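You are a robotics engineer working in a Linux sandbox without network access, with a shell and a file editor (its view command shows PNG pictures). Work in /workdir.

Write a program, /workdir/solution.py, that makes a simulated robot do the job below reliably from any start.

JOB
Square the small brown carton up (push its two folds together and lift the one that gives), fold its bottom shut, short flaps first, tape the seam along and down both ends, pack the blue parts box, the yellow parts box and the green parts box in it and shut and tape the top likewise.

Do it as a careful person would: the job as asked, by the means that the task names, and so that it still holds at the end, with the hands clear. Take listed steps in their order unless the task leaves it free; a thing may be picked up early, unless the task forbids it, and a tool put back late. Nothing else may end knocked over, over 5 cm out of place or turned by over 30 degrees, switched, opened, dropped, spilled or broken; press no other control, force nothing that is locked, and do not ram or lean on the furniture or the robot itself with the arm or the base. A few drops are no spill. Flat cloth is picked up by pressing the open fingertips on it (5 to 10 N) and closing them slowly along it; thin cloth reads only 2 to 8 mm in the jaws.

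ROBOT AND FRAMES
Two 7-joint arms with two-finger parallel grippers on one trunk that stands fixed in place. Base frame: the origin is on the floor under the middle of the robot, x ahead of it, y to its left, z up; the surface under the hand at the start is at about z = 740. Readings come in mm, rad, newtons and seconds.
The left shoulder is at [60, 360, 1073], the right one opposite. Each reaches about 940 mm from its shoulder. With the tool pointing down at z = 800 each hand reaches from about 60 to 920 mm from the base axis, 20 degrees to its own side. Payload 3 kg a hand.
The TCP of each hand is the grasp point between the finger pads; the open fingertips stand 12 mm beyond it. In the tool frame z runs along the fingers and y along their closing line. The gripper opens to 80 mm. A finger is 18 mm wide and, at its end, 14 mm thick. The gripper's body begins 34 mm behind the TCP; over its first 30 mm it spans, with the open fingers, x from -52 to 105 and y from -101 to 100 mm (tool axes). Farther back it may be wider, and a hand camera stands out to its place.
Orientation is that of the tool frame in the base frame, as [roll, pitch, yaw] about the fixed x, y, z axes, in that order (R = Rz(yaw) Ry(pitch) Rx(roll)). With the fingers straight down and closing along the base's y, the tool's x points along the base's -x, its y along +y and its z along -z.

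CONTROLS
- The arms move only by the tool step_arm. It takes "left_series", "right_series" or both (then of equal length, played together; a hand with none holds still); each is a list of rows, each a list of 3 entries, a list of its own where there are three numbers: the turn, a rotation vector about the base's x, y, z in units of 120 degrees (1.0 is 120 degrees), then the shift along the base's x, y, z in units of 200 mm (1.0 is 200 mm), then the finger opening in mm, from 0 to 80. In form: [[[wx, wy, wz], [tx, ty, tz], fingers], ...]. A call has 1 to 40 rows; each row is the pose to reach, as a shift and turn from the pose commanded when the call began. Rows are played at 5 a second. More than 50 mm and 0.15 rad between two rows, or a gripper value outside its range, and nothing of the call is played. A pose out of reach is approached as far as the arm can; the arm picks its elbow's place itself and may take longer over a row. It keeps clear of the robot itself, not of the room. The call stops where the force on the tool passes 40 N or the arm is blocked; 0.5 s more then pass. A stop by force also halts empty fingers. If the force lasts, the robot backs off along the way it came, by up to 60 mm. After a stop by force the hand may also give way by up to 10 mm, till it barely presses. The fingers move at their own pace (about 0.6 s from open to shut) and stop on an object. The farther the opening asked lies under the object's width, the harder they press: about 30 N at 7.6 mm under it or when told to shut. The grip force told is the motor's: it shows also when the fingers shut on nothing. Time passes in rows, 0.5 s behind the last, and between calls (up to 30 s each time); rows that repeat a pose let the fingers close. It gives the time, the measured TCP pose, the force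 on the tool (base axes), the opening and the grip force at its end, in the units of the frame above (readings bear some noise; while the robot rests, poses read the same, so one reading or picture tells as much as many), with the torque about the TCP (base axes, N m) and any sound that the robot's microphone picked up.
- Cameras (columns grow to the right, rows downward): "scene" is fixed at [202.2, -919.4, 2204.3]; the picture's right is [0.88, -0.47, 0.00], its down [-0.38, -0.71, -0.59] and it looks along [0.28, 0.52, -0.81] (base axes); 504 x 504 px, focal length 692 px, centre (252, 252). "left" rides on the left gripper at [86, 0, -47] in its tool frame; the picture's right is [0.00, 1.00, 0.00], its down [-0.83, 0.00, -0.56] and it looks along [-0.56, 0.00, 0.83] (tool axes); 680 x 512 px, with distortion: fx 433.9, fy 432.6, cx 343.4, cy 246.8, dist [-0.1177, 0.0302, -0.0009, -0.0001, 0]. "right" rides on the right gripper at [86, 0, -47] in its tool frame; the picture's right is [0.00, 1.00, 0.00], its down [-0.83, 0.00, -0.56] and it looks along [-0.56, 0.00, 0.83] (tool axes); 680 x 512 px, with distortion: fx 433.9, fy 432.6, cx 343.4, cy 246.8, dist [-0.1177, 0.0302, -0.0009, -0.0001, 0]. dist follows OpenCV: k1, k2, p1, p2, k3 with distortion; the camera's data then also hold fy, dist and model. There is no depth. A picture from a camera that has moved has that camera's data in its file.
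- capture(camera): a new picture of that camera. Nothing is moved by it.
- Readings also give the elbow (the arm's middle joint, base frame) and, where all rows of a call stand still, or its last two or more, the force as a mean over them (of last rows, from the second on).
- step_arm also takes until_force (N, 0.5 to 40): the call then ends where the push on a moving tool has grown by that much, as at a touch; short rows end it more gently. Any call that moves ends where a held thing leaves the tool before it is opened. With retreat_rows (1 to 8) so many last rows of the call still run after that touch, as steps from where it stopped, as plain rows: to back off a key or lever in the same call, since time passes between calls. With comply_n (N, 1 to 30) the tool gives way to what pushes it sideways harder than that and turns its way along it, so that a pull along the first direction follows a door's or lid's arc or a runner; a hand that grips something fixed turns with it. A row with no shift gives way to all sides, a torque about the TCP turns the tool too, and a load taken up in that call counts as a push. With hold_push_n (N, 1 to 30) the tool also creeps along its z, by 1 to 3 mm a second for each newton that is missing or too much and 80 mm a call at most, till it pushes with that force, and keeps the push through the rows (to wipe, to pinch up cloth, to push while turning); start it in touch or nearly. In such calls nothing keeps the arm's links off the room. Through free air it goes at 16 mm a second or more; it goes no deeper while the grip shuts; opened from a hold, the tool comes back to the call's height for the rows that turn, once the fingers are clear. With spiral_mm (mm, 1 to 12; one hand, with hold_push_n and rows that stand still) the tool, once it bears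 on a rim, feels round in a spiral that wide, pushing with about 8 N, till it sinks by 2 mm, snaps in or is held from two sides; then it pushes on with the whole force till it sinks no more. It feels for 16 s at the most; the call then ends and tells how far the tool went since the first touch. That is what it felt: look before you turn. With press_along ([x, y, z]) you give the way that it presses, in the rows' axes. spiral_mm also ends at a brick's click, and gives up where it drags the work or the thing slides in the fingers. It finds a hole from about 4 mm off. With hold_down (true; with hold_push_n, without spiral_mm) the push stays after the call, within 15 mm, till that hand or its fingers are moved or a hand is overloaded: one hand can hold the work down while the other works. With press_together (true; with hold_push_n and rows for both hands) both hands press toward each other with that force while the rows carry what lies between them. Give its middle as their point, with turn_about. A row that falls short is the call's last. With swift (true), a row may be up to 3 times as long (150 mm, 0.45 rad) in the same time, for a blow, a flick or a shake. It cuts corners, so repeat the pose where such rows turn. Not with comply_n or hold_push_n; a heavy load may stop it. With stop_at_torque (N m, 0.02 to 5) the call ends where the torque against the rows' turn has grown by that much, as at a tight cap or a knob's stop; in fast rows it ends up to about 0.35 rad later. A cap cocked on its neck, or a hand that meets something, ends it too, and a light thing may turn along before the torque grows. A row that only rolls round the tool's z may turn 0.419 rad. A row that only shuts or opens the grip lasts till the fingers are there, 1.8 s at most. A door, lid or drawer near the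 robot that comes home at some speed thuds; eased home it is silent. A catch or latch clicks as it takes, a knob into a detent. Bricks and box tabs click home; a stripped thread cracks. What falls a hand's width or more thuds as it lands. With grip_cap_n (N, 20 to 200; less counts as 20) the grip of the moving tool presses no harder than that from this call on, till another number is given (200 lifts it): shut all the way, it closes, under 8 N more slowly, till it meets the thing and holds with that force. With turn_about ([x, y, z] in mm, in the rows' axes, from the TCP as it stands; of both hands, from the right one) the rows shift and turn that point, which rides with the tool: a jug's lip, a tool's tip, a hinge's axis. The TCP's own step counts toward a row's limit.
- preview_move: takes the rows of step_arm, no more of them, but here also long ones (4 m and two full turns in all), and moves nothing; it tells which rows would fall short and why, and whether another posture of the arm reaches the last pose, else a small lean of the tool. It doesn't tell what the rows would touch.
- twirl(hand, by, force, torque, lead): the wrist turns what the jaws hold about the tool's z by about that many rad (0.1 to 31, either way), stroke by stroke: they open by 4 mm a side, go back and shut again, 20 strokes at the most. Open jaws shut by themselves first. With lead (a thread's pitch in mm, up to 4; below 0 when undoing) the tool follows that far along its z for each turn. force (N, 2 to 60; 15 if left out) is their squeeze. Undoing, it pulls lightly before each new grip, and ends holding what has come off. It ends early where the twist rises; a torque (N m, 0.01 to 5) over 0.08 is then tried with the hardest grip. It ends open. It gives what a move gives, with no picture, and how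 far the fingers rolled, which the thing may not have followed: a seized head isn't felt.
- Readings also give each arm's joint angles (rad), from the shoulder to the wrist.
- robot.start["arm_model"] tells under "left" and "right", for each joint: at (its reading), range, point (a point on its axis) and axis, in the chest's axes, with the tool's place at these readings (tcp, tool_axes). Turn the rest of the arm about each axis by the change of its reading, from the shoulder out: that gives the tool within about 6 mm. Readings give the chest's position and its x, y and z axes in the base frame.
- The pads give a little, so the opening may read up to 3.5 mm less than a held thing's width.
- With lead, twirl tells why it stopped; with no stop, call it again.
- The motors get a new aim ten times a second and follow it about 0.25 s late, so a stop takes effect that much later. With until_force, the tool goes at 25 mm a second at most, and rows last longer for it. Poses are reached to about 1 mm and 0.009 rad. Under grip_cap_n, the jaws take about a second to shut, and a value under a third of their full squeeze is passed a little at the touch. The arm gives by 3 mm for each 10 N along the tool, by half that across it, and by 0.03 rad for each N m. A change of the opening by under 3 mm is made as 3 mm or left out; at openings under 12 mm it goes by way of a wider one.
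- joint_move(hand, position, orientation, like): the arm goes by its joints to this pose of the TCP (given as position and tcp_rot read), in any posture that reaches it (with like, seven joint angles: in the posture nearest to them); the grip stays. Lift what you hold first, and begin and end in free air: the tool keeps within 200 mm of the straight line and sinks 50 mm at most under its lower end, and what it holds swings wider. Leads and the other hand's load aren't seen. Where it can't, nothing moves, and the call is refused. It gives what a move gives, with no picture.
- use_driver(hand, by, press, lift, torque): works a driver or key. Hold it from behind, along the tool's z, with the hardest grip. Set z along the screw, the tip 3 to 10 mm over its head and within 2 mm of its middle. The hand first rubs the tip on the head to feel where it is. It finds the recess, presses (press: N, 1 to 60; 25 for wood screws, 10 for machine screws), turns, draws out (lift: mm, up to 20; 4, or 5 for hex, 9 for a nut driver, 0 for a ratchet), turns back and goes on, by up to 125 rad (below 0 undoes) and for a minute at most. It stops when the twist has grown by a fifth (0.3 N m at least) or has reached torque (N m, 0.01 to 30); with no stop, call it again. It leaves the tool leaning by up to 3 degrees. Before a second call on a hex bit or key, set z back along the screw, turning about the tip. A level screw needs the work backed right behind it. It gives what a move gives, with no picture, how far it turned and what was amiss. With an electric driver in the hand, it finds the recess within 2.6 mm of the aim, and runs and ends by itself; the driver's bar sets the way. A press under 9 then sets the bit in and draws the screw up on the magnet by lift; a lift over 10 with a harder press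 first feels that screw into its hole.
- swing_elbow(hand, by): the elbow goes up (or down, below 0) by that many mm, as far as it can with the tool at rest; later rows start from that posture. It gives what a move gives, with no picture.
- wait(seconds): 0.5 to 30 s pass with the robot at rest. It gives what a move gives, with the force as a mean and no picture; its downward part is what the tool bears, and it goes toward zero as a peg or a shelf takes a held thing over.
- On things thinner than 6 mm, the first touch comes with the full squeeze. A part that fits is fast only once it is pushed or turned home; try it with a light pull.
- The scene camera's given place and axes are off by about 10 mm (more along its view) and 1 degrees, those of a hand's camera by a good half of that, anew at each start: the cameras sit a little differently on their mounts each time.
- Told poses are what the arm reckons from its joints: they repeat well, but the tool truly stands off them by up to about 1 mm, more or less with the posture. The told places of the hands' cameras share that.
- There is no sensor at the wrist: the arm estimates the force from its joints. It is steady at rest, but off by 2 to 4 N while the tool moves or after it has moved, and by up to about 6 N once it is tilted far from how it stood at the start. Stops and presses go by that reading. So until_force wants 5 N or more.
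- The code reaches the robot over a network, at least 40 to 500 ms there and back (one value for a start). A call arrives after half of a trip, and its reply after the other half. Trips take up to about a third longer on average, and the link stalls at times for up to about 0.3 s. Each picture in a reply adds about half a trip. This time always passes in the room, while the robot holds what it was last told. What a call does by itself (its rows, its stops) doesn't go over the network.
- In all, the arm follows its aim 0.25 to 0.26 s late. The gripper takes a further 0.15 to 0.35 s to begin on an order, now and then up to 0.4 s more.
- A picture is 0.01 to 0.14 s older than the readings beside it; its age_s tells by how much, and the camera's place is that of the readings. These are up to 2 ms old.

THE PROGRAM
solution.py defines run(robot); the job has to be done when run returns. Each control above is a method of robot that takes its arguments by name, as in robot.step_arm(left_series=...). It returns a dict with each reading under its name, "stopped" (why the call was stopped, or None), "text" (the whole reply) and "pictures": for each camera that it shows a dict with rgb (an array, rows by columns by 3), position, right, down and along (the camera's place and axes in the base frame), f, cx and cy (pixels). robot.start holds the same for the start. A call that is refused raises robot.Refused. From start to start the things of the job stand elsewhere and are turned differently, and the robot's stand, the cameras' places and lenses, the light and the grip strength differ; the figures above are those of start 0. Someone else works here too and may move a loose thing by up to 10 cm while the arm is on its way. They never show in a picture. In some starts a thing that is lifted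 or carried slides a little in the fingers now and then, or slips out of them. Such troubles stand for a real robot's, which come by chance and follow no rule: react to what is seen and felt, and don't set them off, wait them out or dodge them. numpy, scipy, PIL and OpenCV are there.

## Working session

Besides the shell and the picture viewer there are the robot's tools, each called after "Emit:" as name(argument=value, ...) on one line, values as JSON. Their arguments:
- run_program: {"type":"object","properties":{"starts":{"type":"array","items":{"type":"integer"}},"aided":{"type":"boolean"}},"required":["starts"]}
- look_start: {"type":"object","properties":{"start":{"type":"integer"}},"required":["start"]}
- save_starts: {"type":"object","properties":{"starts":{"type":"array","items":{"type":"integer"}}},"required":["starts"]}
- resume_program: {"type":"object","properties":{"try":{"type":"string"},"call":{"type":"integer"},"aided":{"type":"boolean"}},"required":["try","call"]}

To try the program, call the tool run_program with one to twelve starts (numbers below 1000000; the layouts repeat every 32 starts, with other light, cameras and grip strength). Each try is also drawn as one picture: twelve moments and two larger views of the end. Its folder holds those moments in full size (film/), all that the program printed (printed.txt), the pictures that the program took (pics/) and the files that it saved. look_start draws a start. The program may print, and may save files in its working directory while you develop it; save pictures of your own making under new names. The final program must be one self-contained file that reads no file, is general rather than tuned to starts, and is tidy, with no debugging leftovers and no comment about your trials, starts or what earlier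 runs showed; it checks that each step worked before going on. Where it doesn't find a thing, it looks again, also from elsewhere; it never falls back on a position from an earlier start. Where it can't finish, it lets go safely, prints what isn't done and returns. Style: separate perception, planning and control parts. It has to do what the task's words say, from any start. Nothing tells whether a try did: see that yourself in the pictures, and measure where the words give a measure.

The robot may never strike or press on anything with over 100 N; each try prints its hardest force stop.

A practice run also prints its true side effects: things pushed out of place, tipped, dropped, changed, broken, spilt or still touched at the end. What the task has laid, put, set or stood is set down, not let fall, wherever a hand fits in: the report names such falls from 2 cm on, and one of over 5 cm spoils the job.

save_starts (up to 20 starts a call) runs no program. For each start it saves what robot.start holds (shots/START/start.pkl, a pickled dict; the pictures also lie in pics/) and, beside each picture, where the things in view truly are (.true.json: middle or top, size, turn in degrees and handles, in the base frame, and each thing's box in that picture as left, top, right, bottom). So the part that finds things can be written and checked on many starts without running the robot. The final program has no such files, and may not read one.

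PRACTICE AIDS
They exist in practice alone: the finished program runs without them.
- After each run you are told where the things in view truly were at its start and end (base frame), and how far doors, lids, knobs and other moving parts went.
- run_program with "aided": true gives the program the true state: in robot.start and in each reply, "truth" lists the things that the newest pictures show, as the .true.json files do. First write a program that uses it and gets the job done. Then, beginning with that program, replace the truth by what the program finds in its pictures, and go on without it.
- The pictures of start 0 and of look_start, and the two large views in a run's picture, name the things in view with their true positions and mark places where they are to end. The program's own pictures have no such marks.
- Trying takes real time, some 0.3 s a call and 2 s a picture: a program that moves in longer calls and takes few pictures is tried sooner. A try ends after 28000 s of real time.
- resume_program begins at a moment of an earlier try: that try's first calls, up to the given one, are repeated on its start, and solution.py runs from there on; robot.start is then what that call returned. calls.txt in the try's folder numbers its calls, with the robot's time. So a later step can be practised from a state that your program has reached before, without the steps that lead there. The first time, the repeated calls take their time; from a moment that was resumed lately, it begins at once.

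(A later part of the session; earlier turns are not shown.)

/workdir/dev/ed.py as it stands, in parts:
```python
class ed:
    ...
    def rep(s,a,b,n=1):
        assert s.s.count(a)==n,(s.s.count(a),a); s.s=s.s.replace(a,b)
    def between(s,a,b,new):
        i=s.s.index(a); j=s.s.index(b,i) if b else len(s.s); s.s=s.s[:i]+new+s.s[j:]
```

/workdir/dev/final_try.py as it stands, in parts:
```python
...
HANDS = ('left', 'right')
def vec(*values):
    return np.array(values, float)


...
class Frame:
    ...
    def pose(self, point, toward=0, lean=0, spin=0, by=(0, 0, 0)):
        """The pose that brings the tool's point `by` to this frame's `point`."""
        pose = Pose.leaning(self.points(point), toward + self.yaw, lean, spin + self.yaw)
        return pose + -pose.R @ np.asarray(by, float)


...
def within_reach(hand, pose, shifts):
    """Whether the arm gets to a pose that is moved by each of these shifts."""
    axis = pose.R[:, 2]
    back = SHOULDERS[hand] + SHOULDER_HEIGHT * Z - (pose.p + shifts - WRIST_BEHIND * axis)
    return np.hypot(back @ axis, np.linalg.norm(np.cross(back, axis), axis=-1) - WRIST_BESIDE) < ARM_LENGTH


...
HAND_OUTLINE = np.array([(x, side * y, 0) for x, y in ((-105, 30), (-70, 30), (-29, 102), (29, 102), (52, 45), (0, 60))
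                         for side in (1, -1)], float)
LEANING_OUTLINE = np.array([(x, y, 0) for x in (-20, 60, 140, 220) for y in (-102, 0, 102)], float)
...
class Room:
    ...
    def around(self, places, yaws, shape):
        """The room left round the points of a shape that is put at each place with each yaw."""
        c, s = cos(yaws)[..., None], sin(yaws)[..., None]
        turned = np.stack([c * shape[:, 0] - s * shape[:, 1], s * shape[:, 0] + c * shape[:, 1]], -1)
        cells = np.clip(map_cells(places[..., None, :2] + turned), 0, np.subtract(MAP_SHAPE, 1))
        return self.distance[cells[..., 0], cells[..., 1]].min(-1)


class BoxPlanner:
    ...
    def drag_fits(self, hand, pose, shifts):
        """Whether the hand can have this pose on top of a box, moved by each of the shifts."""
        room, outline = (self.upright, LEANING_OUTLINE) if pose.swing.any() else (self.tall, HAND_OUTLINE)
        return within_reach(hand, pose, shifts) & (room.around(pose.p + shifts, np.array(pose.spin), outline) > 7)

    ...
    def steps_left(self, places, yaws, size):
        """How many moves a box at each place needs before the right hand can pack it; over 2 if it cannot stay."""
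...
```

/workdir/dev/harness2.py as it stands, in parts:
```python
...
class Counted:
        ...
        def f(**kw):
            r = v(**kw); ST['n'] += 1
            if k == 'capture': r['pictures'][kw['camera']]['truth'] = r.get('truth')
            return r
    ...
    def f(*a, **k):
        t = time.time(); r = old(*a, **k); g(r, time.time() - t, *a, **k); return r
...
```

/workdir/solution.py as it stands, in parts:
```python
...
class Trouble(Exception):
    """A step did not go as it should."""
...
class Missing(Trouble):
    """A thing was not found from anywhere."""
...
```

```bash
cd /workdir && cat src/5_job.py
```

```text
# ======================================================================================
# The job
# ======================================================================================

SHUT = dict.fromkeys(range(4), 90)
PATIENCE, MOST_STEPS = 12, 90


class Job:
    """Does whichever step the carton's state calls for. Each step ends with a look at what it has done."""

    def __init__(self, robot):
        self.arms = Arms(robot)
        self.eyes = Eyes(robot, self.arms)
        self.carton = self.gun = self.gun_home = self.gun_hold = self.clutter = None
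        self.boxes, self.taped, self.just_taped = dict.fromkeys(COLOURS), set(), False
        # Whether all things have to be found anew, and the step that puts down what is held.
        self.unsure, self.put_down = True, None

    def run(self):
        patience = PATIENCE
        for _ in range(MOST_STEPS):
            step = self.next_step()
            if step is None or patience <= 0:
                break
            try:
                step()
            except Exception as trouble:
                self.note(step, trouble)
                patience -= getattr(trouble, 'weight', 1)
                self.let_go()
        self.let_go()
        left = self.not_done()
        print('Not done: ' + '; '.join(left) + '.' if left else 'Done.')

    def next_step(self):
        if self.put_down:
            return self.put_down
        if self.unsure:
            return self.look_round
        if self.gun.edge:
            return self.right_gun
        if self.just_taped:
            return self.inspect_tape
        rim, flaps = self.carton.p[2], self.carton.flaps
        if rim == TABLE:
            return self.square_up if self.carton.opening < 65 else self.stand_up
        if rim == RIM_UPRIGHT and self.boxes:
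            return self.pack
        if rim in self.taped:
            if not self.gun_is_in_place():
                return self.return_gun
            return self.turn_over if rim == RIM_BOTTOM_UP else None
        if min(flaps[1::2]) < 52 and max(flaps[::2]) < 25:
            return self.fold_short
        return self.fold_long if min(flaps[::2]) < 25 else self.tape_seam

    def not_done(self):
        steps = {'squaring the carton up': self.carton is not None and self.carton.opening > 65,
                 'shutting and taping its bottom': RIM_BOTTOM_UP in self.taped,
                 **{f'packing the {colour} parts box': colour not in self.boxes for colour in COLOURS},
                 'shutting and taping its top': RIM_UPRIGHT in self.taped,
                 'putting the tape gun back': self.gun_is_in_place()}
        return [step for step, done in steps.items() if not done]

    def note(self, step, trouble):
        """Tell what went wrong. All things have to be found anew, and what has slipped out need not be put down."""
        print(f'Trouble in {step.__name__}: {trouble}.')
        self.unsure = True
        if isinstance(trouble, Slip):
            self.put_down = None

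    def let_go(self):
        """Put down what is held and take both hands out of the way."""
        withdrawals = [functools.partial(self.withdraw, hand) for hand in HANDS[::-1]]
        for action in filter(None, [self.put_down, *withdrawals]):
            try:
                action()
            except Exception as trouble:
                self.note(self.let_go, trouble)

    def withdraw(self, hand):
        here = self.arms.aim[hand]
        if here.p[2] < self.headroom():
            on_top = self.carton is not None and TABLE < self.carton.p[2] < here.p[2] + 15
            self.arms.move(**{hand: here + 50 * (Z if on_top else -here.R[:, 2])}, step=15)
        self.park(hand)

    # ---- Getting about ----

    def headroom(self):
        return headroom(self.carton) if self.carton else TABLE + 160

    def high_way(self, hand, pose):
        here = self.arms.aim[hand]
        return [here + max(self.headroom() - here.p[2], 0) * Z, pose + max(self.headroom() - pose.p[2], 0) * Z, pose]

    def park(self, *hands):
        arms = self.arms
        away = [hand for hand in hands if np.linalg.norm(arms.aim[hand].p - PARKED[hand].p) > 10]
        if away:
            arms.move(**{hand: self.high_way(hand, PARKED[hand]) for hand in away})
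        for hand in away:
            arms.take_posture(hand, PARKED_JOINTS[hand])

    def hover(self, hand, pose):
        """Bring a hand over its work by a high way, with the other one parked."""
        self.park(HANDS[1 - HANDS.index(hand)])
        self.arms.move(**{hand: self.high_way(hand, pose)})

    def turned_like(self, hand, pose):
        here = self.arms.aim[hand]
        return abs(here.spin - pose.spin) < 30 and np.linalg.norm(here.swing - pose.swing) < 50

    # ---- Looking ----

    def look_round(self):
        """Find all things anew, from further places if need be."""
        views, raised = [], 0 if self.carton is None else 80
        for shift in SURVEY_SHIFTS:
            for left, right in SURVEY:
                self.arms.move(left=left + (shift + raised * Z), right=right + (shift + raised * Z), rest=1)
                views += self.eyes.look(*HANDS)
            views = self.eyes.checked(views)
            carton = find_carton(views, self.carton, RIM_BOTTOM_UP in self.taped)
            gun = self.gun and gun_near(views, self.gun)[1] or find_gun(views)
            if carton and carton.p[2] == RIM_UPRIGHT and self.boxes:
                self.carton = carton
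                self.hover('right', inside_view_pose(carton))
                self.look_inside()
            boxes = {colour: box and box_near(views, colour, box)[1] or find_box(views, colour)
                     for colour, box in self.boxes.items()}
            missing = [name for name, thing in {'carton': carton, 'tape gun': gun, **boxes}.items() if thing is None]
            if not missing:
                break
        else:
            raise Missing('not found: ' + ', '.join(missing))
        self.carton, self.gun, self.boxes, self.unsure = carton, gun, boxes, False
        self.gun_home = self.gun_home or gun
        if self.clutter is None:
            known = [carton_model(TABLE)(*carton_values(carton))]
            known += [box_blocks(box.size, *box.p[:2], box.yaw) for box in boxes.values()]
            self.clutter = map_clutter(views, np.concatenate(known))
        self.park(*HANDS)

    def look_inside(self):
        """Strike the parts boxes that lie in the carton off those that are still to be packed."""
        views = self.eyes.look('right')
        self.boxes = {colour: box for colour, box in self.boxes.items() if not lies_in(views, colour, self.carton)}

    def see_carton(self, *hands, guess=None, load=()):
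        carton = fit_carton(self.eyes.look(*hands, load=load), guess or self.carton)[1]
        if carton is None:
            raise Trouble('the carton is not as it should be')
        self.carton = carton
        return carton

    def check_carton(self, *hands):
        if not carton_stays(self.eyes.look(*hands), self.carton):
            raise Trouble('the carton has moved')

    def watch(self, *hands):
        """Bring hands to where their cameras see the standing carton."""
        ways = {}
        for hand in hands:
            pose = watch_pose(self.carton, hand)
            if self.turned_like(hand, pose):
                ways[hand] = self.high_way(hand, pose)[::2]
            else:
                self.park(hand)
                ways[hand] = [Pose((560, 230, 1130), spin=-20), pose] if hand == 'left' else [pose]
        self.arms.move(**ways)

    def see_box(self, hand, colour):
        """Look at a parts box again. True if it lies where it was taken to be."""
        box = self.boxes[colour]
        found = box_near(self.eyes.look(hand), colour, box)[1]
        if found is None:
            self.arms.move(**{hand: self.arms.aim[hand] + 120 * Z})
            found = box_near(self.eyes.look(hand), colour, box)[1]
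        if found is None:
            raise Trouble(f'the {colour} parts box is not where it was')
        self.boxes[colour] = found
        return np.linalg.norm(found.p - box.p) < 10 and abs(wrap(found.yaw - box.yaw, 180)) < 12

    # ---- Squaring up ----

    def square_up(self):
        for extra in (6, 8, 11, 15, 20):
            place = squaring_place(self.carton, self.gun)
            self.arrange(clearing_planner(self.clutter, self.carton, place), dict.fromkeys(COLOURS, 2))
            self.park(*HANDS)
            if place is self.carton:
                self.push_folds()
                return self.prop()
            self.slide_carton(place, extra)
        raise Trouble('the flat carton does not slide into place')

    def slide_carton(self, place, extra):
        arms, flat = self.arms, self.carton
        arms.move(left=Pose((500, flat.p[1] + 190, 1040), spin=-30), right=[80, slide_pose(flat, 250)])
        flat = self.see_carton(*HANDS)
        arms.move(right=slide_pose(flat, 25))
        self.check_carton('left')
        arms.move(right=slide_pose(flat, 10))
        arms.move(right=slide_pose(flat, -6), step=6, rest=1, touching=True)
        arms.move(right=slide_pose(beyond(flat, place, extra), -6), step=10, swing=2, rest=1, touching=True)
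        arms.move(right=[slide_pose(place, 5), slide_pose(place, 250)])
        self.see_carton(*HANDS, guess=Carton(place.p, place.yaw, flat.opening))

    def push_folds(self):
        """Push the two folds together and lift the right one, which gives."""
        arms, flat = self.arms, self.carton
        wide = lambda above: {'left': stop_pose(flat, flat.opening) + (11 * flat.R[:, 1] + above * Z),
                              'right': squaring_pose(flat, flat.opening) + (-26 * flat.R[:, 1] + above * Z)}
        arms.move(left=[12, wide(110)['left']], right=[30, wide(110)['right']])
        flat = self.see_carton(*HANDS)
        arms.move(**wide(30), step=20)
        self.check_carton(*HANDS)
        arms.move(**wide(8), step=11)
        arms.move(**wide(0), step=2.5)
        arms.move(left=stop_pose(flat, flat.opening), right=squaring_pose(flat, flat.opening),
                  step=4, rest=2, touching=True)
        angles = [angle for angle in SQUARING_ANGLES if angle > flat.opening]
        arms.move(left=[stop_pose(flat, angle) for angle in angles],
                  right=[squaring_pose(flat, angle) for angle in angles], touching=True)

    def prop(self):
        """Bend one short flap in while the right hand holds the tube square, so that it stays open."""
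        arms, lying = self.arms, Carton(self.carton.p, self.carton.yaw, 89)
        arms.move(left=[lying.pose((-20, 200, 130), spin=-90), 0, lying.pose((-130, 200, 200), 20, 50, -130),
                        lying.pose((-230, 90, 190), 0, 86, -180)])
        self.carton = lying
        lying = self.see_carton('left')
        arms.move(left=[prop_pose(lying, 0, 15) + vec(-50, 0, 60), prop_pose(lying, 0, 15)])
        arms.move(left=[prop_pose(lying, angle, -3) for angle in range(0, 91, 6)], step=6, rest=2, touching=True)
        arms.move(left=[prop_pose(lying, 60, 10), prop_pose(lying, 30, 25), lying.pose((-200, 80, 70), 0, 86, -180),
                        lying.pose((-230, 50, 190), 0, 88, -180)], step=20)
        corner = arms.aim['right']
        arms.move(right=[corner + 9 * Z, corner + vec(0, -15, 45)], step=5)
        arms.move(right=[80, lying.pose((-60, -220, 330), spin=55)])
        self.see_carton(*HANDS, guess=Carton(lying.p, lying.yaw, 85, (0, 42, 0, 0)))

    def stand_up(self):
        """Take the lying tube by its upper bottom flap and stand it on its top flaps."""
        arms, lying = self.arms, self.carton
        centre, yaw = lying.points((0, -SHORT_WALL / 2 * cos(lying.opening), HALF_WIDTH + CARD / 2)), lying.yaw
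        arms.move(left=[40, lying.pose((-230, 50, 190), 0, 88, -180), pinch_pose(centre, 90, yaw, 50)],
                  right=lying.pose((-60, -220, 330), spin=55))
        self.check_carton('right')
        arms.move(left=pinch_pose(centre, 90, yaw), step=15)
        self.put_down = self.release_flap
        if not 1.5 < arms.grip('left', 0) < 7:
            raise Trouble('the flap is not in the fingers')
        self.park('right')
        goal = station(RIM_BOTTOM_UP, 82, lying.flaps)
        aloft, middle = vec(560, -190, 935), goal.p - WALL_HEIGHT / 2 * Z
        way = [pinch_pose(centre + 70 * Z, 90, yaw), pinch_pose(aloft, 90, yaw)]
        way += [pinch_pose(aloft, 90 * (1 - t), yaw + (goal.yaw - yaw) * t) for t in np.linspace(0, 1, 22)]
        arms.move(left=way + [pinch_pose(middle + 50 * Z, 0, goal.yaw)], step=20)
        self.carton = goal
        arms.move(left=pinch_pose(middle + 28 * Z, 0, goal.yaw), step=8)
        self.release_flap()
        self.watch(*HANDS)
        self.see_carton(*HANDS)

    def release_flap(self):
        arms, self.put_down = self.arms, None
        if arms.gap('left') > 1.5:
            arms.move(left=arms.aim['left'] + -45 * Z, step=3, touching=True, until_force=5)
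        arms.grip('left', 30)
        arms.move(left=arms.aim['left'] + -50 * arms.aim['left'].R[:, 2])

    # ---- Folding ----

    def fold_short(self):
        """Bend a short flap well past shut, since it springs back."""
        arms, carton = self.arms, self.carton
        end = -1 if carton.flaps[SHORT_FLAP[-1]] < 52 else 1
        self.watch(*HANDS)
        arms.move(right=[0, short_flap_pose(carton, end, 0, 70), short_flap_pose(carton, end, 0, 15)])
        self.check_carton('left')
        arms.move(right=short_flap_pose(carton, end, 0), step=5, rest=1, touching=True)
        arms.move(right=[short_flap_pose(carton, end, angle) for angle in range(4, 121, 4)], rest=2, touching=True)
        arms.move(right=arms.aim['right'] + 140 * Z, step=15)
        arms.opening['right'] = 80
        self.watch(*HANDS)
        self.see_carton(*HANDS, guess=carton.with_flaps({SHORT_FLAP[end]: 75}))

    def bring_left(self, pose):
        """Bring the left hand to a pose over the carton's near end."""
        if not self.turned_like('left', pose):
            self.park('left')
            self.arms.move(left=[Pose((490, 120, 1100), spin=-20), Pose.leaning((470, 0, 1100), 20, 45, -120),
                                 long_flap_pose(self.carton, 1, 0, 40) + 70 * self.carton.R[:, 1]])
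        self.arms.move(left=pose)

    def fold_long(self):
        """Bend a long flap shut; the first one while the right hand holds the short flaps down."""
        arms, carton = self.arms, self.carton
        side = 1 if carton.flaps[LONG_FLAP[1]] < 25 else -1
        out = side * carton.R[:, 0]
        bend = lambda first, last: [long_flap_pose(carton, side, angle) for angle in range(first, last + 1, 3)]
        self.watch('right')
        arms.opening['left'] = 0
        self.bring_left(long_flap_pose(carton, side, 0, 35))
        self.check_carton('right')
        if side == 1:
            arms.move(right=[80, short_hold_pose(carton, 110)])
            arms.move(right=short_hold_pose(carton, -2), step=10, rest=1, touching=True)
< truncated lines 313-373 >
...the fingers')
        return True

    def open_gun_hand(self):
        self.put_down = None
        self.arms.grip('right', 55)

    def release_gun(self, place):
        self.open_gun_hand()
        self.arms.move(right=self.arms.aim['right'] + 170 * Z)
        found = self.find_gun_near(place)
        if found is None:
            raise Trouble('the tape gun is not where it was put')
        self.gun = found

    def slide_gun(self, place):
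        """Slide the gun over the table by the end of its handle, which is nearer to the robot."""
        if self.grasp_gun(85):
            self.arms.move(right=handle_pose(place, 85), step=10, swing=3, rest=1, touching=True)
            self.release_gun(place)

    def right_gun(self):
        """Slide a gun that has fallen on its edge to where it has room, and tip it back onto its plate."""
        arms, rest, edge = self.arms, gun_rest(self.gun_home), self.gun.edge
        place = Gun(rest.points((0, 45 - 30 * edge, 0)), rest.yaw, edge)
        self.park(*HANDS)
        if self.grasp_gun(45):
            arms.move(right=[handle_pose(place, 45), *tipping_way(place, 45)], step=10, swing=3, rest=1, touching=True)
            self.unsure = True
            self.open_gun_hand()
            arms.move(right=arms.aim['right'] + -70 * arms.aim['right'].R[:, 2], step=8)
            self.park('right')

    def take_gun(self):
        self.arms.move(right=Pose((600, -430, 1080), spin=-20))
        for _ in range(6):
            if gun_in_reach(self.gun) is not self.gun:
                self.slide_gun(gun_in_reach(self.gun))
            elif self.grasp_gun(0):
                along = self.gun.local(self.arms.measured('right').p)[0]
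                self.gun_hold, self.put_down = GunHold(handle_widths(*self.eyes.look('right')), along), self.put_gun
                return self.arms.move(right=[self.gun.pose((0, 0, 80)), GUN_WAITS], step=25)
        raise Trouble('the tape gun does not stay where it is')

    def see_gun_hold(self):
        """See how the gun sits in the fingers by now. False if it has sagged too far to work with."""
        hold = self.gun_hold
        found = gun_sag(*self.eyes.look('right'), self.arms.measured('right'), hold.widths)
        sag, hold.shift[2] = found or (MOST_SAG, hold.shift[2])
        hold.sag = min(sag, MOST_SAG)
        return sag < MOST_SAG

    def put_gun(self):
        arms, place = self.arms, gun_rest(self.gun_home)
        over = lambda above: self.gun_hold.hand_poses(handle_pose(place, 0, above))
        if arms.gap('right') < GUN_HANDLE[0] / 2:
            raise Slip('the tape gun has slipped out')
        if np.linalg.norm(arms.aim['right'].swing) > 20:
            arms.move(right=[arms.aim['right'] + 100 * Z, GUN_WAITS + 130 * Z, GUN_WAITS], step=25, swing=5)
        for above in (110, 50):
            self.see_gun_hold()
            arms.move(right=over(above), step=25, swing=6)
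        arms.move(right=over(-1), step=4, rest=1, touching=True, until_force=20)
        self.release_gun(place)

    def gun_place(self):
        return self.gun_home if RIM_UPRIGHT in self.taped else gun_rest(self.gun_home)

    def gun_is_in_place(self):
        if self.gun_home is None:
            return True
        gun, place = self.gun, self.gun_place()
        return np.linalg.norm(gun.p - place.p) < 22 and abs(wrap(gun.yaw - place.yaw)) < 12 and not gun.edge

    def return_gun(self):
        self.park(*HANDS)
        self.slide_gun(self.gun_place())

    def lay_tape(self):
        arms, carton, hold, done = self.arms, self.carton, self.gun_hold, [TAPE_START]

        def roll(*marks):
            arms.move(right=hold.hand_poses(*gun_way(carton, [done[-1], *marks])), rest=1, touching=True)
            done.extend(marks)

        def bear_down():
            for _ in range(5):
                missing = SEAM_GIVE - arms.lag('right')[2]
                if abs(missing) < 1:
                    return
                hold.shift[0] += missing
                roll()
            raise Trouble('the roller does not bear on the seam')

        start = gun_way(carton, done)[0]
        arms.move(right=[GUN_COMES, start + 130 * Z, start], step=25, swing=5, rest=1)
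        if not self.see_gun_hold():
            raise Trouble('the tape gun does not sit right in the fingers')
        roll(UP_FAR_WALL[0])
        roll(*UP_FAR_WALL[1:])
        roll(*OVER_FAR_CORNER)
        bear_down()
        roll(SEAM_MIDDLE)
        bear_down()
        arms.move(left=long_hold_pose(carton, 30) + 30 * carton.R[:, 1], step=10)
        arms.move(left=[Pose.leaning(carton.points((170, 130, 110)), 0, 25, -150),
                        side_hold_pose(carton, 70), side_hold_pose(carton, 15)])
        arms.move(left=side_hold_pose(carton, -12), step=5, rest=1, touching=True)
        roll(SEAM_END)
        roll(*OVER_NEAR_CORNER, DOWN_NEAR_WALL[0])
        roll(*DOWN_NEAR_WALL[1:])
        self.just_taped = True
        roll(*TEAR_OFF)
        arms.move(right=[arms.aim['right'] + vec(0, -60, 130), GUN_LEAVES, GUN_WAITS], step=30, swing=6)
        arms.move(left=[side_hold_pose(carton, 20), side_hold_pose(carton, 120) + 60 * carton.R[:, 0]], step=15)

    def inspect_tape(self):
        """See that the flaps stay shut by themselves, and that the tape runs along the seam and down both ends."""
        arms, self.just_taped = self.arms, False
        self.park(*HANDS)
        self.watch(*HANDS)
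        views = self.eyes.look(*HANDS)
        carton = fit_carton(views, self.carton.with_flaps(SHUT))[1]
        if carton is None:
            raise Trouble('the flaps have not stayed shut')
        self.carton = carton
        if not tape_shows(views, carton, SEAM_SPOTS):
            raise Trouble('the tape does not cover the whole seam')
        self.park('left')
        for end in (-1, 1):
            way = tail_view_way(carton, end)
            arms.move(right=way)
            views = self.eyes.look('right')
            arms.move(right=way[-2::-1])
            if not tape_shows(views, carton, tail_spots(end)):
                raise Trouble('the tape does not reach down both ends')
        self.taped.add(carton.p[2])

    # ---- Turning over ----

    def turn_over(self):
        """Clamp the carton between both hands, roll it over and stand it on its taped bottom."""
        arms, goal = self.arms, station(RIM_UPRIGHT)
        self.arrange(turning_planner(self.clutter, self.carton), dict.fromkeys(COLOURS, 2))
        self.park(*HANDS)
        centre, yaw = self.carton.p - CLAMP_DEPTH * Z, self.carton.yaw
        aloft, down = vec(*goal.p[:2], 940), goal.p + (CLAMP_DEPTH - WALL_HEIGHT) * Z
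        self.clamp(centre, yaw)
        for way in (raising_way(centre, yaw, aloft, goal.yaw), rolling_way(aloft, goal.yaw)):
            self.check_clamp()
            arms.move(**way, rest=1, touching=True)
        self.carton = goal
        self.check_clamp()
        arms.move(**lowering_way(aloft, down + 15 * Z, goal.yaw), rest=1, touching=True)
        arms.move(**clamp_poses(down - Z, goal.yaw, 180), step=3, rest=1, touching=True)
        self.put_down = None
        arms.move(**clamp_poses(down, goal.yaw, 180, 15), step=4)
        arms.move(**together([clamp_poses(down + up * Z, goal.yaw, 180, clear) for up, clear in ((50, 45), (210, 70))]))
        self.see_carton(*HANDS)
        arms.move(left=PARKED['left'] + 20 * Z, right=Pose((600, -380, 1100), spin=-60))
        self.park(*HANDS)

    def clamp(self, centre, yaw):
        arms, wide = self.arms, clamp_poses(centre + 130 * Z, yaw, 0, 70)
        arms.move(left=[80, Pose((560, 200, 1100), spin=-60), wide['left']],
                  right=[0, Pose((620, -450, 1080)), wide['right']])
        self.check_carton(*HANDS)
        closing_in = [clamp_poses(centre + up * Z, yaw, 0, clear) for up, clear in ((60, 25), (0, 12))]
        arms.move(**together(closing_in), step=20)
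        arms.move(**clamp_poses(centre, yaw, 0), step=4, rest=2, touching=True)
        self.put_down = self.lower_clamp

    def check_clamp(self):
        across = unit(self.arms.aim['left'].p - self.arms.aim['right'].p)
        if (self.arms.lag('left') - self.arms.lag('right')) @ across < CLAMP_SQUEEZE:
            raise Trouble('the carton is not between the hands')

    def lower_clamp(self):
        aims, self.put_down = self.arms.aim, None
        self.arms.move(**{hand: aims[hand] + min(TABLE + 85 - aims[hand].p[2], 0) * Z for hand in HANDS},
                       step=5, touching=True, until_force=6)
        self.arms.move(**{hand: aims[hand] + -25 * aims[hand].R[:, 2] for hand in HANDS}, step=5)

    # ---- The parts boxes ----

    def arrange(self, planner, allowed):
        """Move parts boxes until none needs more steps to be packed than it is allowed."""
        for _ in range(8):
            moves = planner.plan(self.boxes, allowed)
            if not moves:
                return
            for colour, kind, hand, goal in moves:
                move_box = self.drag_box if kind == 'drag' else self.lift_box
                if not move_box(colour, hand, goal, planner):
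                    break
        raise Trouble('the parts boxes do not stay where they are put')

    def approach(self, hand, colour, pose_at, heights):
        """Come down over a parts box, with a look at each height. True if it has stayed where it was."""
        for above in heights:
            pose = pose_at(self.boxes[colour], above)
            if above == heights[0]:
                self.hover(hand, pose)
            else:
                self.arms.move(**{hand: pose}, step=35)
            if not self.see_box(hand, colour):
                return False
        return True

    def pick(self, hand, colour, planner):
        arms, box = self.arms, self.boxes[colour]
        spin = planner.spin(hand, box)
        grasp = lambda box, above=0: grasp_pose(box, spin + wrap(box.yaw - spin, 180), above)
        arms.opening[hand] = box.size[1] + 14
        if np.isnan(spin) or not self.approach(hand, colour, grasp, (130, 35)):
            return False
        taken = grasp(self.boxes[colour])
        arms.move(**{hand: taken}, step=12, rest=1)

        def put_back():
            self.set_box(hand, taken, box.size)

        self.put_down = put_back
        arms.grip(hand, 0)
        self.check_hold(hand, box.size)
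        return True

    def check_hold(self, hand, size):
        if abs(self.arms.gap(hand) - size[1]) > 5:
            raise Trouble('the parts box is not in the fingers')

    def set_box(self, hand, pose, size):
        arms, self.put_down = self.arms, None
        if arms.gap(hand) < 20:
            return
        if np.linalg.norm(arms.aim[hand].p - pose.p) > 30:
            arms.move(**{hand: self.high_way(hand, pose + 15 * Z)}, step=30)
        arms.move(**{hand: pose + -0.5 * Z}, step=4, rest=1, touching=True)
        arms.grip(hand, size[1] + 14)
        arms.move(**{hand: pose + 130 * Z})

    def lift_box(self, colour, hand, goal, planner):
        arms = self.arms
        if not self.pick(hand, colour, planner):
            return False
        start, end = arms.aim[hand], grasp_pose(goal, planner.spin(hand, goal))
        between = [start.blend(end, share) for share in np.linspace(0, 1, 20)]
        cramped = min(planner.tall.around(pose.p, np.array(pose.spin), HAND_OUTLINE) for pose in between) < 3
        up = (self.headroom() - start.p[2] if cramped else 60) * Z
        arms.move(**{hand: [start + up, end + up, end + 15 * Z]}, step=30)
        self.check_hold(hand, goal.size)
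        self.set_box(hand, end, goal.size)
        self.boxes[colour] = goal
        return self.see_box(hand, colour)

    def drag_box(self, colour, hand, goal, planner):
        arms, start = self.arms, self.boxes[colour]
        pose = planner.drag_poses(start).get(hand)

        def over(box, above):
            return pose + (box.p - start.p + above * Z - 0.5 * max(above - 12, 0) * pose.R[:, 2] * (1, 1, 0))

        arms.opening[hand] = 0.0
        if pose is None or not self.approach(hand, colour, over, (110, 12)):
            return False
        box = self.boxes[colour]
        arms.move(**{hand: over(box, -4.5)}, step=4, rest=1, touching=True)
        arms.move(**{hand: over(goal, -4.5) + 3 * unit(goal.p - box.p)}, step=9, rest=1, touching=True)
        arms.move(**{hand: [over(goal, 12), over(goal, 110)]}, step=30)
        self.boxes[colour] = goal
        return self.see_box(hand, colour)

    def pack(self):
        """Lay the next parts box in the carton: the first two go to its ends, the last one between them."""
        arms, colour, end = self.arms, next(iter(self.boxes)), (0, -1, 1)[len(self.boxes) - 1]
        planner = packing_planner(self.clutter, self.carton)
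        self.arrange(planner, {colour: 0})
        if not self.pick('right', colour, planner):
            return
        size, (along, roll) = self.boxes[colour].size, PACKING[end]
        rest = CARD + (size[2] - GRASP_DEPTH) * cos(roll) + size[1] / 2 * sin(abs(roll)) + 2.7 * (end < 0)
        arms.move(right=self.high_way('right', packing_pose(self.carton, 285, roll, roll)), step=30)
        self.watch('left')
        self.check_hold('right', size)
        carton = self.see_carton(*HANDS, load=[held_box_blocks(arms.measured('right'), size)])
        arms.move(right=packing_pose(carton, 245, roll, roll))
        way = [packing_pose(carton, 110, roll, roll), packing_pose(carton, rest + 14, along, roll)]
        if arms.move(right=way, step=5, rest=1, touching=True, until_force=10):
            raise Trouble('something is in the way in the carton')
        arms.move(right=packing_pose(carton, rest - 1, along, roll), step=3, rest=1, touching=True, until_force=8)
        self.put_down = None
        arms.grip('right', size[1] + 16)
        arms.move(right=packing_pose(carton, rest + 36, along - 4 * end, roll), step=10, touching=True)
        if end:
            self.push_to_end(end)
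        way_out = [packing_pose(carton, height, 0, 0) for height in (85, 250)]
        arms.move(right=[*way_out, inside_view_pose(carton)], step=20)
        self.look_inside()
        if colour in self.boxes:
            raise Trouble(f'the {colour} parts box is not in the carton')
        self.see_carton(*HANDS)

    def push_to_end(self, end):
        """Go down beside the box that was just laid in, and shove it to the carton's end by opening the fingers."""
        arms, carton, beside = self.arms, self.carton, PACKING[-end]
        arms.move(right=[0, packing_pose(carton, 78, *beside)], step=8, swing=4, rest=2, touching=True)
        arms.move(right=packing_pose(carton, 52, *beside), step=6, touching=True)
        way = [packing_pose(carton, 48, 4 * -end, 3), packing_pose(carton, 42, 9 * end, 2)]
        way += [item for opening in range(10, 81, 10) for item in (opening, way[-1])]
        arms.move(right=way, step=5, swing=3, rest=2, touching=True)


def run(robot):
    Job(robot).run()
```

```bash
cd /workdir && cat src/1_base.py src/2_ctrl.py
```

```text
"""Square up a flat carton, close and tape its bottom, pack three boxes, close and tape its top.

Lengths are in mm, angles in degrees and forces in N, in the robot's base frame unless noted.
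The parts of this file: geometry, known shapes, control, perception, planning, the job.
"""
import functools
import itertools

import cv2
import numpy as np
from scipy.optimize import least_squares
from scipy.spatial.transform import Rotation

# ======================================================================================
# Geometry
# ======================================================================================

X, Y, Z = np.eye(3)
HANDS = ('left', 'right')


def vec(*values):
    return np.array(values, float)


def unit(v):
    return v / np.linalg.norm(v, axis=-1, keepdims=True)


def sin(degrees):
    return np.sin(np.radians(degrees))


def cos(degrees):
    return np.cos(np.radians(degrees))


def wrap(degrees, period=360):
    return (degrees + period / 2) % period - period / 2


def heading(v):
    return np.degrees(np.arctan2(v[..., 1], v[..., 0]))


def turn(rotvec):
    """The rotation matrix of a rotation vector given in degrees."""
    return Rotation.from_rotvec(rotvec, degrees=True).as_matrix()


def rotvec_of(matrix):
    return Rotation.from_matrix(matrix).as_rotvec(degrees=True)


TOOL_DOWN = np.diag([-1.0, 1.0, -1.0])


class Pose:
    """A pose of the TCP. From straight down the tool is spun about the vertical, then swung.

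    The spin is not wrapped, so that it also says which way round the wrist has to go.
    """

    def __init__(self, p, swing=(0, 0), spin=0):
        self.p, self.swing, self.spin = np.array(p, float), np.array(swing, float), float(spin)
        self.R = turn([*self.swing, 0]) @ turn(self.spin * Z) @ TOOL_DOWN

    @classmethod
    def leaning(cls, p, toward, lean, spin):
        """The fingers point `lean` degrees off straight down, toward the heading `toward`."""
        return cls(p, lean * vec(sin(toward), -cos(toward)), spin)

    @classmethod
    def from_matrix(cls, p, R, spin_near):
        z = R[:, 2]
        bare = cls.leaning(p, heading(z), np.degrees(np.arccos(np.clip(-z[2], -1, 1))), 0)
        spin = heading((TOOL_DOWN @ bare.R.T @ R @ TOOL_DOWN)[:, 0])
        return cls(p, bare.swing, spin_near + wrap(spin - spin_near))

    def __add__(self, shift):
        return Pose(self.p + shift, self.swing, self.spin)

    def blend(self, other, share):
        return Pose(self.p + share * (other.p - self.p), self.swing + share * (other.swing - self.swing),
                    self.spin + share * (other.spin - self.spin))

    def points(self, local):
        return self.p + np.asarray(local, float) @ self.R.T


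class Frame:
    """An upright frame: a place and a turn about the vertical."""

    def __init__(self, p, yaw):
        self.p, self.yaw = np.array(p, float), float(yaw)
        self.R = turn(self.yaw * Z)

    def points(self, local):
        return self.p + np.asarray(local, float) @ self.R.T

    def local(self, points):
        return (np.asarray(points, float) - self.p) @ self.R

    def moved(self, shift=(0, 0, 0), yaw=0):
        return Frame(self.points(shift), self.yaw + yaw)

    def pose(self, point, toward=0, lean=0, spin=0, by=(0, 0, 0)):
        """The pose that brings the tool's point `by` to this frame's `point`."""
        pose = Pose.leaning(self.points(point), toward + self.yaw, lean, spin + self.yaw)
        return pose + -pose.R @ np.asarray(by, float)


class Carton(Frame):
    """The carton as it was seen: its frame, how far it is squared, and the angles of the flaps that are worked on."""

    def __init__(self, p, yaw, opening, flaps=(0, 0, 0, 0)):
        super().__init__(p, yaw)
        self.opening, self.flaps = opening, np.array(flaps, float)

    def with_flaps(self, angles):
        """The carton with other angles of some flaps, given by their index."""
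        return Carton(self.p, self.yaw, self.opening, [angles.get(index, now) for index, now in enumerate(self.flaps)])


class Box(Frame):
    """A parts box as it lies: its frame is in the middle of its underside."""

    def __init__(self, p, yaw, size):
        super().__init__(p, yaw)
        self.size = size

    def outline(self):
        return self.points(rectangle(self.size[0] / 2, self.size[1] / 2))


class Gun(Frame):
    """The tape gun on the table: its frame is at the place to grip it, with x along the handle.

    `edge` is 0 where it lies on its plate, and 1 or -1 where it has been rolled that way onto an edge.
    """

    def __init__(self, p, yaw, edge=0):
        height, pitch = GUN_LIES[edge]
        super().__init__((*p[:2], TABLE + height), yaw)
        self.edge, self.tilt = edge, turn(-pitch * Y) @ turn(90 * edge * X)


def rectangle(x, y):
    """The corners of a level rectangle; x and y are each a half size or a pair of bounds."""
    (x0, x1), (y0, y1) = [v if np.ndim(v) else (-v, v) for v in (x, y)]
    return np.array([(x0, y0, 0), (x1, y0, 0), (x1, y1, 0), (x0, y1, 0)], float)


def hull(*outlines):
    points = np.vstack(outlines)
    return points[cv2.convexHull(points[:, :2].astype(np.float32), returnPoints=False)[:, 0]]


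def over_rectangle(x, y):
    """Points spread over a level rectangle with these half sizes."""
    return np.array([(a, b, 0) for a in np.linspace(-x, x, 7) for b in np.linspace(-y, y, 4)])


# ======================================================================================
# Known shapes
# ======================================================================================

TABLE, BRINK = 740.0, 552.0

# The carton. Squared, its frame has x across the seam, y along it and z up, with the origin
# between the hinges of the two upper short flaps.
HALF_LENGTH, HALF_WIDTH, WALL_HEIGHT = 122.0, 86.5, 94.0
FLAP, LONG_HINGE, CARD = 85.0, 4.0, 3.3
RIM_BOTTOM_UP = TABLE + FLAP + LONG_HINGE + WALL_HEIGHT
RIM_UPRIGHT = TABLE + LONG_HINGE + CARD / 2 + WALL_HEIGHT
# Its flaps are numbered: the long ones by the side of x that they are on, the short ones by the end of y.
LONG_FLAP, SHORT_FLAP = {-1: 0, 1: 2}, {1: 1, -1: 3}
FLAP_NOTCH, FLAP_REACH = 3.3, 85.5
# Flat or lying, its frame is on the table under the lower wall, with x along the tube.
LEFT_FOLD, RIGHT_FOLD, SHORT_WALL = 120.0, -291.5, 170.0

BOX = vec(110, 52, 40)
COLOURS = ('blue', 'yellow', 'green')

# The tape gun: the middle of its roll, its handle's width and depth,
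# and the handle's height and slope for each way that it can lie.
GUN_HUB, GUN_HANDLE = vec(75, 26.5, 0), (22.0, 34.0)
GUN_LIES = {0: (29.0, 0.0), 1: (23.5, 6.3), -1: (52.0, 21.5)}

# Points of the hand and of the held tape gun, in the tool frame.
TIP = vec(0, 0, 12)
TIP_CAMERA_SIDE, TIP_FAR_SIDE = vec(9, 0, 12), vec(-9, 0, 12)
ROLLER = vec(-178, -33, 0)

# The map of what lies on the table.
MAP_ORIGIN, MAP_CELL, MAP_SHAPE = vec(480, -420), 2.0, (280, 450)


def map_cells(points):
    return np.round((points[..., :2] - MAP_ORIGIN) / MAP_CELL).astype(int)


def map_distances(outlines, taken=None):
    """For each cell of the map, how far it is from these outlines and from the cells that are taken."""
    free = np.ones(MAP_SHAPE, np.uint8) if taken is None else (~taken).astype(np.uint8)
    for outline in outlines:
        cv2.fillConvexPoly(free, map_cells(outline)[:, ::-1].astype(np.int32), 0)
    return MAP_CELL * np.minimum(cv2.distanceTransform(free, cv2.DIST_L2, 3), 100)


# ======================================================================================
# Control
# ======================================================================================

class Trouble(Exception):
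    """A step did not go as it should."""

    weight = 1


class Missing(Trouble):
    """A thing was not found from anywhere."""

    weight = 5


class Slip(Trouble):
    """What was held has left the fingers."""


class Arms:
    """Moves the two hands along poses and keeps the newest readings."""

    def __init__(self, robot):
        self.robot = robot
        self.reading = robot.start
        self.aim = {hand: self.measured(hand, 0) for hand in HANDS}
        self.opening = {hand: 80.0 for hand in HANDS}

    def measured(self, hand, spin_near=None):
        R = Rotation.from_euler('xyz', self.reading[hand + '_tcp_rot']).as_matrix()
        spin_near = self.aim[hand].spin if spin_near is None else spin_near
        return Pose.from_matrix(self.reading[hand + '_position'], R, spin_near)

    def gap(self, hand):
        return self.reading[hand + '_finger_gap']

    def joints(self, hand):
        return np.array(self.reading[hand + '_joint angles'], float)

    def lag(self, hand):
        """How far what the hand presses on keeps it from its aim."""
        return self.measured(hand).p - self.aim[hand].p

    def move(self, step=45.0, swing=7.5, rest=0, touching=False, **ways):
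        """Take each named hand through its way: a list of poses and of finger openings.

        An opening holds from the pose before it on. `step` and `swing` limit a row, `rest`
        adds rows at the end. Unless `touching`, the hands are taken to end in free air.
        """
        options = {key: ways.pop(key) for key in list(ways) if key not in HANDS}
        rows = {hand: self._rows(hand, way, step, swing) for hand, way in ways.items()}
        count = max(map(len, rows.values())) + rest
        rows = {hand: own + own[-1:] * (count - len(own)) for hand, own in rows.items()}
        for first in range(0, count, 40):
            if self._play({hand: own[first:first + 40] for hand, own in rows.items()}, options):
                return True
        if not touching:
            self.aim.update({hand: self.measured(hand) for hand in rows})
        return False

    def grip(self, hand, opening):
        self.move(**{hand: [opening]}, rest=4, touching=True)
        return self.gap(hand)

    def take_posture(self, hand, joints):
        """Let the arm take the posture nearest to these joint angles, with the hand where it is."""
        if np.abs(self.joints(hand) - joints).max() > 0.15:
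            position, orientation = (list(self.reading[hand + key]) for key in ('_position', '_tcp_rot'))
            try:
                self.reading = self.robot.joint_move(hand=hand, position=position, orientation=orientation,
                                                     like=list(joints))
            except self.robot.Refused:
                return
            self.aim[hand] = self.measured(hand)

    def _rows(self, hand, way, step, swing):
        pose, opening, rows = self.aim[hand], self.opening[hand], []
        for item in way if isinstance(way, list) else [way]:
            if isinstance(item, Pose):
                needed = max(np.linalg.norm(item.p - pose.p) / step, self._sweep(pose, item) / swing)
                count = max(int(np.ceil(needed)), 1)
                rows += [(pose.blend(item, (k + 1) / count), opening) for k in range(count)]
                pose = item
            else:
                opening = float(item)
        if not rows or rows[-1][1] != opening:
            rows.append((pose, opening))
        return rows

    @staticmethod
    def _sweep(start, end):
        """The fastest rate of turning on the way from one pose to another, per whole way."""
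        turns = [start.blend(end, share).R for share in np.linspace(0, 1, 7)]
        return 6 * max(np.linalg.norm(rotvec_of(b @ a.T)) for a, b in zip(turns, turns[1:]))

    def _play(self, rows, options):
        """Play one call. True if it ended at a touch that was asked for."""
        series = {hand + '_series': [[(rotvec_of(pose.R @ self.aim[hand].R.T) / 120).tolist(),
                                      ((pose.p - self.aim[hand].p) / 200).tolist(), opening]
                                     for pose, opening in own] for hand, own in rows.items()}
        try:
            self.reading = self.robot.step_arm(**series, **options)
        except self.robot.Refused as refusal:
            raise Trouble(f'a move was refused ({refusal})') from refusal
        short = [key for key in self.reading if 'out of reach' in key]
        halted = self.reading['stopped'] or (short and f'{short[0]}: {self.reading[short[0]]}')
        for hand, own in rows.items():
            pose, self.opening[hand] = own[-1]
            if halted:
                here = self.measured(hand)
                nearest = min([self.aim[hand]] + [row[0] for row in own], key=lambda row: np.linalg.norm(
                    row.p - here.p) + 3 * np.linalg.norm(rotvec_of(row.R @ here.R.T)))
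                pose = self.measured(hand, nearest.spin)
            self.aim[hand] = pose
        if halted and 'left the tool' in halted:
            raise Slip('the held thing has slipped out')
        if halted and (short or 'until_force' not in options):
            raise Trouble(f'a move was halted ({halted[:160]})')
        return bool(halted)
```

```bash
cd /workdir && sed -n 305,378p src/5_job.py; cat dev/ed.py
```

```text
        bend = lambda first, last: [long_flap_pose(carton, side, angle) for angle in range(first, last + 1, 3)]
        self.watch('right')
        arms.opening['left'] = 0
        self.bring_left(long_flap_pose(carton, side, 0, 35))
        self.check_carton('right')
        if side == 1:
            arms.move(right=[80, short_hold_pose(carton, 110)])
            arms.move(right=short_hold_pose(carton, -2), step=10, rest=1, touching=True)
        arms.move(left=long_flap_pose(carton, side, 0, 15))
        arms.move(left=long_flap_pose(carton, side, 0), step=5, rest=1, touching=True)
        arms.move(left=bend(3, 60), rest=1, touching=True)
        if side == 1:
            arms.move(right=[short_hold_pose(carton, 20) + -8 * out, short_hold_pose(carton, 130) + -20 * out], step=12)
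        arms.move(left=bend(63, 90), rest=2, touching=True)
        pressed = arms.aim['left']
        arms.move(left=[pressed + (45 * Z + 15 * out), pressed + (110 * Z + 15 * out)], step=15)
        self.watch('right')
        self.see_carton(*HANDS, guess=carton.with_flaps({LONG_FLAP[side]: 42, 1: 80, 3: 80}))

    # ---- Taping ----

    def tape_seam(self):
        arms, carton = self.arms, self.carton
        self.watch('right')
        arms.opening['left'] = 80
        self.bring_left(long_hold_pose(carton, 100))
        arms.move(left=long_hold_pose(carton, 75))
        arms.move(left=long_hold_pose(carton, -13), step=6, rest=2, touching=True)
        self.see_carton(*HANDS, guess=carton.with_flaps(SHUT))
        self.take_gun()
        self.lay_tape()
        self.put_gun()

    def find_gun_near(self, place):
        """The gun as the right hand's camera sees it near a place, from farther off if need be; or None."""
        found = gun_near(self.eyes.look('right'), place)[1]
        if found is None:
            self.arms.move(right=gun_in_reach(place).pose((-30, 0, 280)))
            views = self.eyes.look('right')
            found = gun_near(views, place)[1] or find_gun(views)
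        return found

    def see_gun(self):
        """Look at the tape gun again. True if it lies where it was taken to be; if moved, it now belongs there."""
        gun, found = self.gun, self.find_gun_near(self.gun)
        moved = np.inf if found is None else np.linalg.norm(found.p - gun.p)
        if moved > 20 and not gun.edge:
            self.gun_home = found
        if found is None or found.edge != gun.edge:
            raise Trouble('the tape gun is not where it was')
        self.gun = found
        return moved < 8

    def grasp_gun(self, back):
        """Shut the fingers on the gun's handle, `back` from the usual place. False if the gun has been moved."""
        arms, pose = self.arms, lambda above: handle_pose(self.gun, back, above)
        arms.opening['right'] = 60
        arms.move(right=[arms.aim['right'] + max(pose(170).p[2] - arms.aim['right'].p[2], 0) * Z, pose(170)])
        if not self.see_gun():
            return False
        gun = self.gun
        arms.move(right=pose(45), step=35)
        if not self.see_gun():
            return False
        self.gun = gun
        arms.move(right=pose(0), step=25)
        self.put_down = self.open_gun_hand
        if abs(arms.grip('right', 0) - GUN_HANDLE[abs(gun.edge)]) > 3:
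            raise Trouble('the tape gun is not in the fingers')
        return True

    def open_gun_hand(self):
        self.put_down = None
        self.arms.grip('right', 55)
class ed:
    def __init__(s,name): s.p='/workdir/'+(name if '/' in name else 'src/'+name+'.py'); s.s=open(s.p).read()
    def __enter__(s): return s
    def __exit__(s,t,*a):
        if t is None: open(s.p,'w').write(s.s)
    def rep(s,a,b,n=1):
        assert s.s.count(a)==n,(s.s.count(a),a); s.s=s.s.replace(a,b)
    def between(s,a,b,new):
        i=s.s.index(a); j=s.s.index(b,i) if b else len(s.s); s.s=s.s[:i]+new+s.s[j:]
```

```bash
cd /workdir && python3 - <<'E'
import sys; sys.path.insert(0,'dev')
from ed import ed
with ed('4_plan') as f:
    f.between('    def drag_fits(self','    def steps_left(self','''    def drag_room(self, hand, pose, shifts):
        """The room that the hand has with this pose, moved by each of the shifts; none where it does not reach."""
        room, outline = (self.upright, LEANING_OUTLINE) if pose.swing.any() else (self.tall, HAND_OUTLINE)
        return within_reach(hand, pose, shifts) * room.around(pose.p + shifts, np.array(pose.spin), outline)

    def roomy_poses(self, poses, box):
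        """For each hand that can have any of these poses on the box, the first with ample room or else the roomiest."""
        best = {hand: max(poses(hand, box), key=lambda pose: min(self.drag_room(hand, pose, 0), 25)) for hand in HANDS}
        return {hand: pose for hand, pose in best.items() if self.drag_room(hand, pose, 0) > DRAG_ROOM}

    def drag_poses(self, box):
        """The hands that can drag this box, each with its pose."""
        key = *box.p, box.yaw
        if key not in self.known:
            self.known[key] = self.roomy_poses(firm_drag_poses, box) or self.roomy_poses(edge_drag_poses, box)
        return self.known[key]

''')
    f.rep("free & self.drag_fits(hand, pose, shifts).all(0))","free & (self.drag_room(hand, pose, shifts).min(0) > DRAG_ROOM))")
    f.rep("STEP_COSTS = vec(0, 1, 2, 5, 6)\n","STEP_COSTS, DRAG_ROOM = vec(0, 1, 2, 5, 6), 7.0\n")
E
python3 dev/final.py dev/final_try.py
(python3 dev/plantest2.py 1 2 > /tmp/p1.txt &  python3 dev/plantest2.py 3 4 > /tmp/p2.txt; wait); grep -c . /tmp/p1.txt /tmp/p2.txt; grep -E 'FAIL|LOOP' /tmp/p1.txt /tmp/p2.txt; grep '^1 10' /tmp/p1.txt; cat /tmp/p1.txt /tmp/p2.txt | awk '{print $NF}' | sort -n | tail -8
```

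```text
unused []
2134 lines; {120: 0, 130: 0, 140: 0}
/tmp/p1.txt:64
/tmp/p2.txt:64
/tmp/p2.txt:3 7 b:ll y:ll !g FAIL {'b': ([609, 175], 90, [539, 710]), 'y': ([798, 148], 1, [708, 836]), 'g': ([949, 43], 79, [912, 923])} 86s
1 10 g:dl b:dl | | g:ll b:dl b:dl / y:ll !y y:dr / /  8s
15s
18s
18s
19s
20s
21s
24s
86s
```

```bash
cd /workdir && python3 - <<'E'
import sys; sys.path.insert(0,'dev')
from ed import ed
with ed('2_ctrl') as f:
    f.rep('''class Missing(Trouble):
    """A thing was not found from anywhere."""''','''class DeadEnd(Trouble):
    """A thing was not found from anywhere, or no way to get at it."""''')
with ed('4_plan') as f:
    f.rep("raise Trouble('there is no way","raise DeadEnd('there is no way")
with ed('5_job') as f:
    f.rep("raise Missing(","raise DeadEnd(")
E
grep -n Missing src/* dev/harness2.py; python3 dev/final.py; cp solution.py dev/final_ctx13a.py
```

```text
unused []
2134 lines; {120: 0, 130: 0, 140: 0}
```

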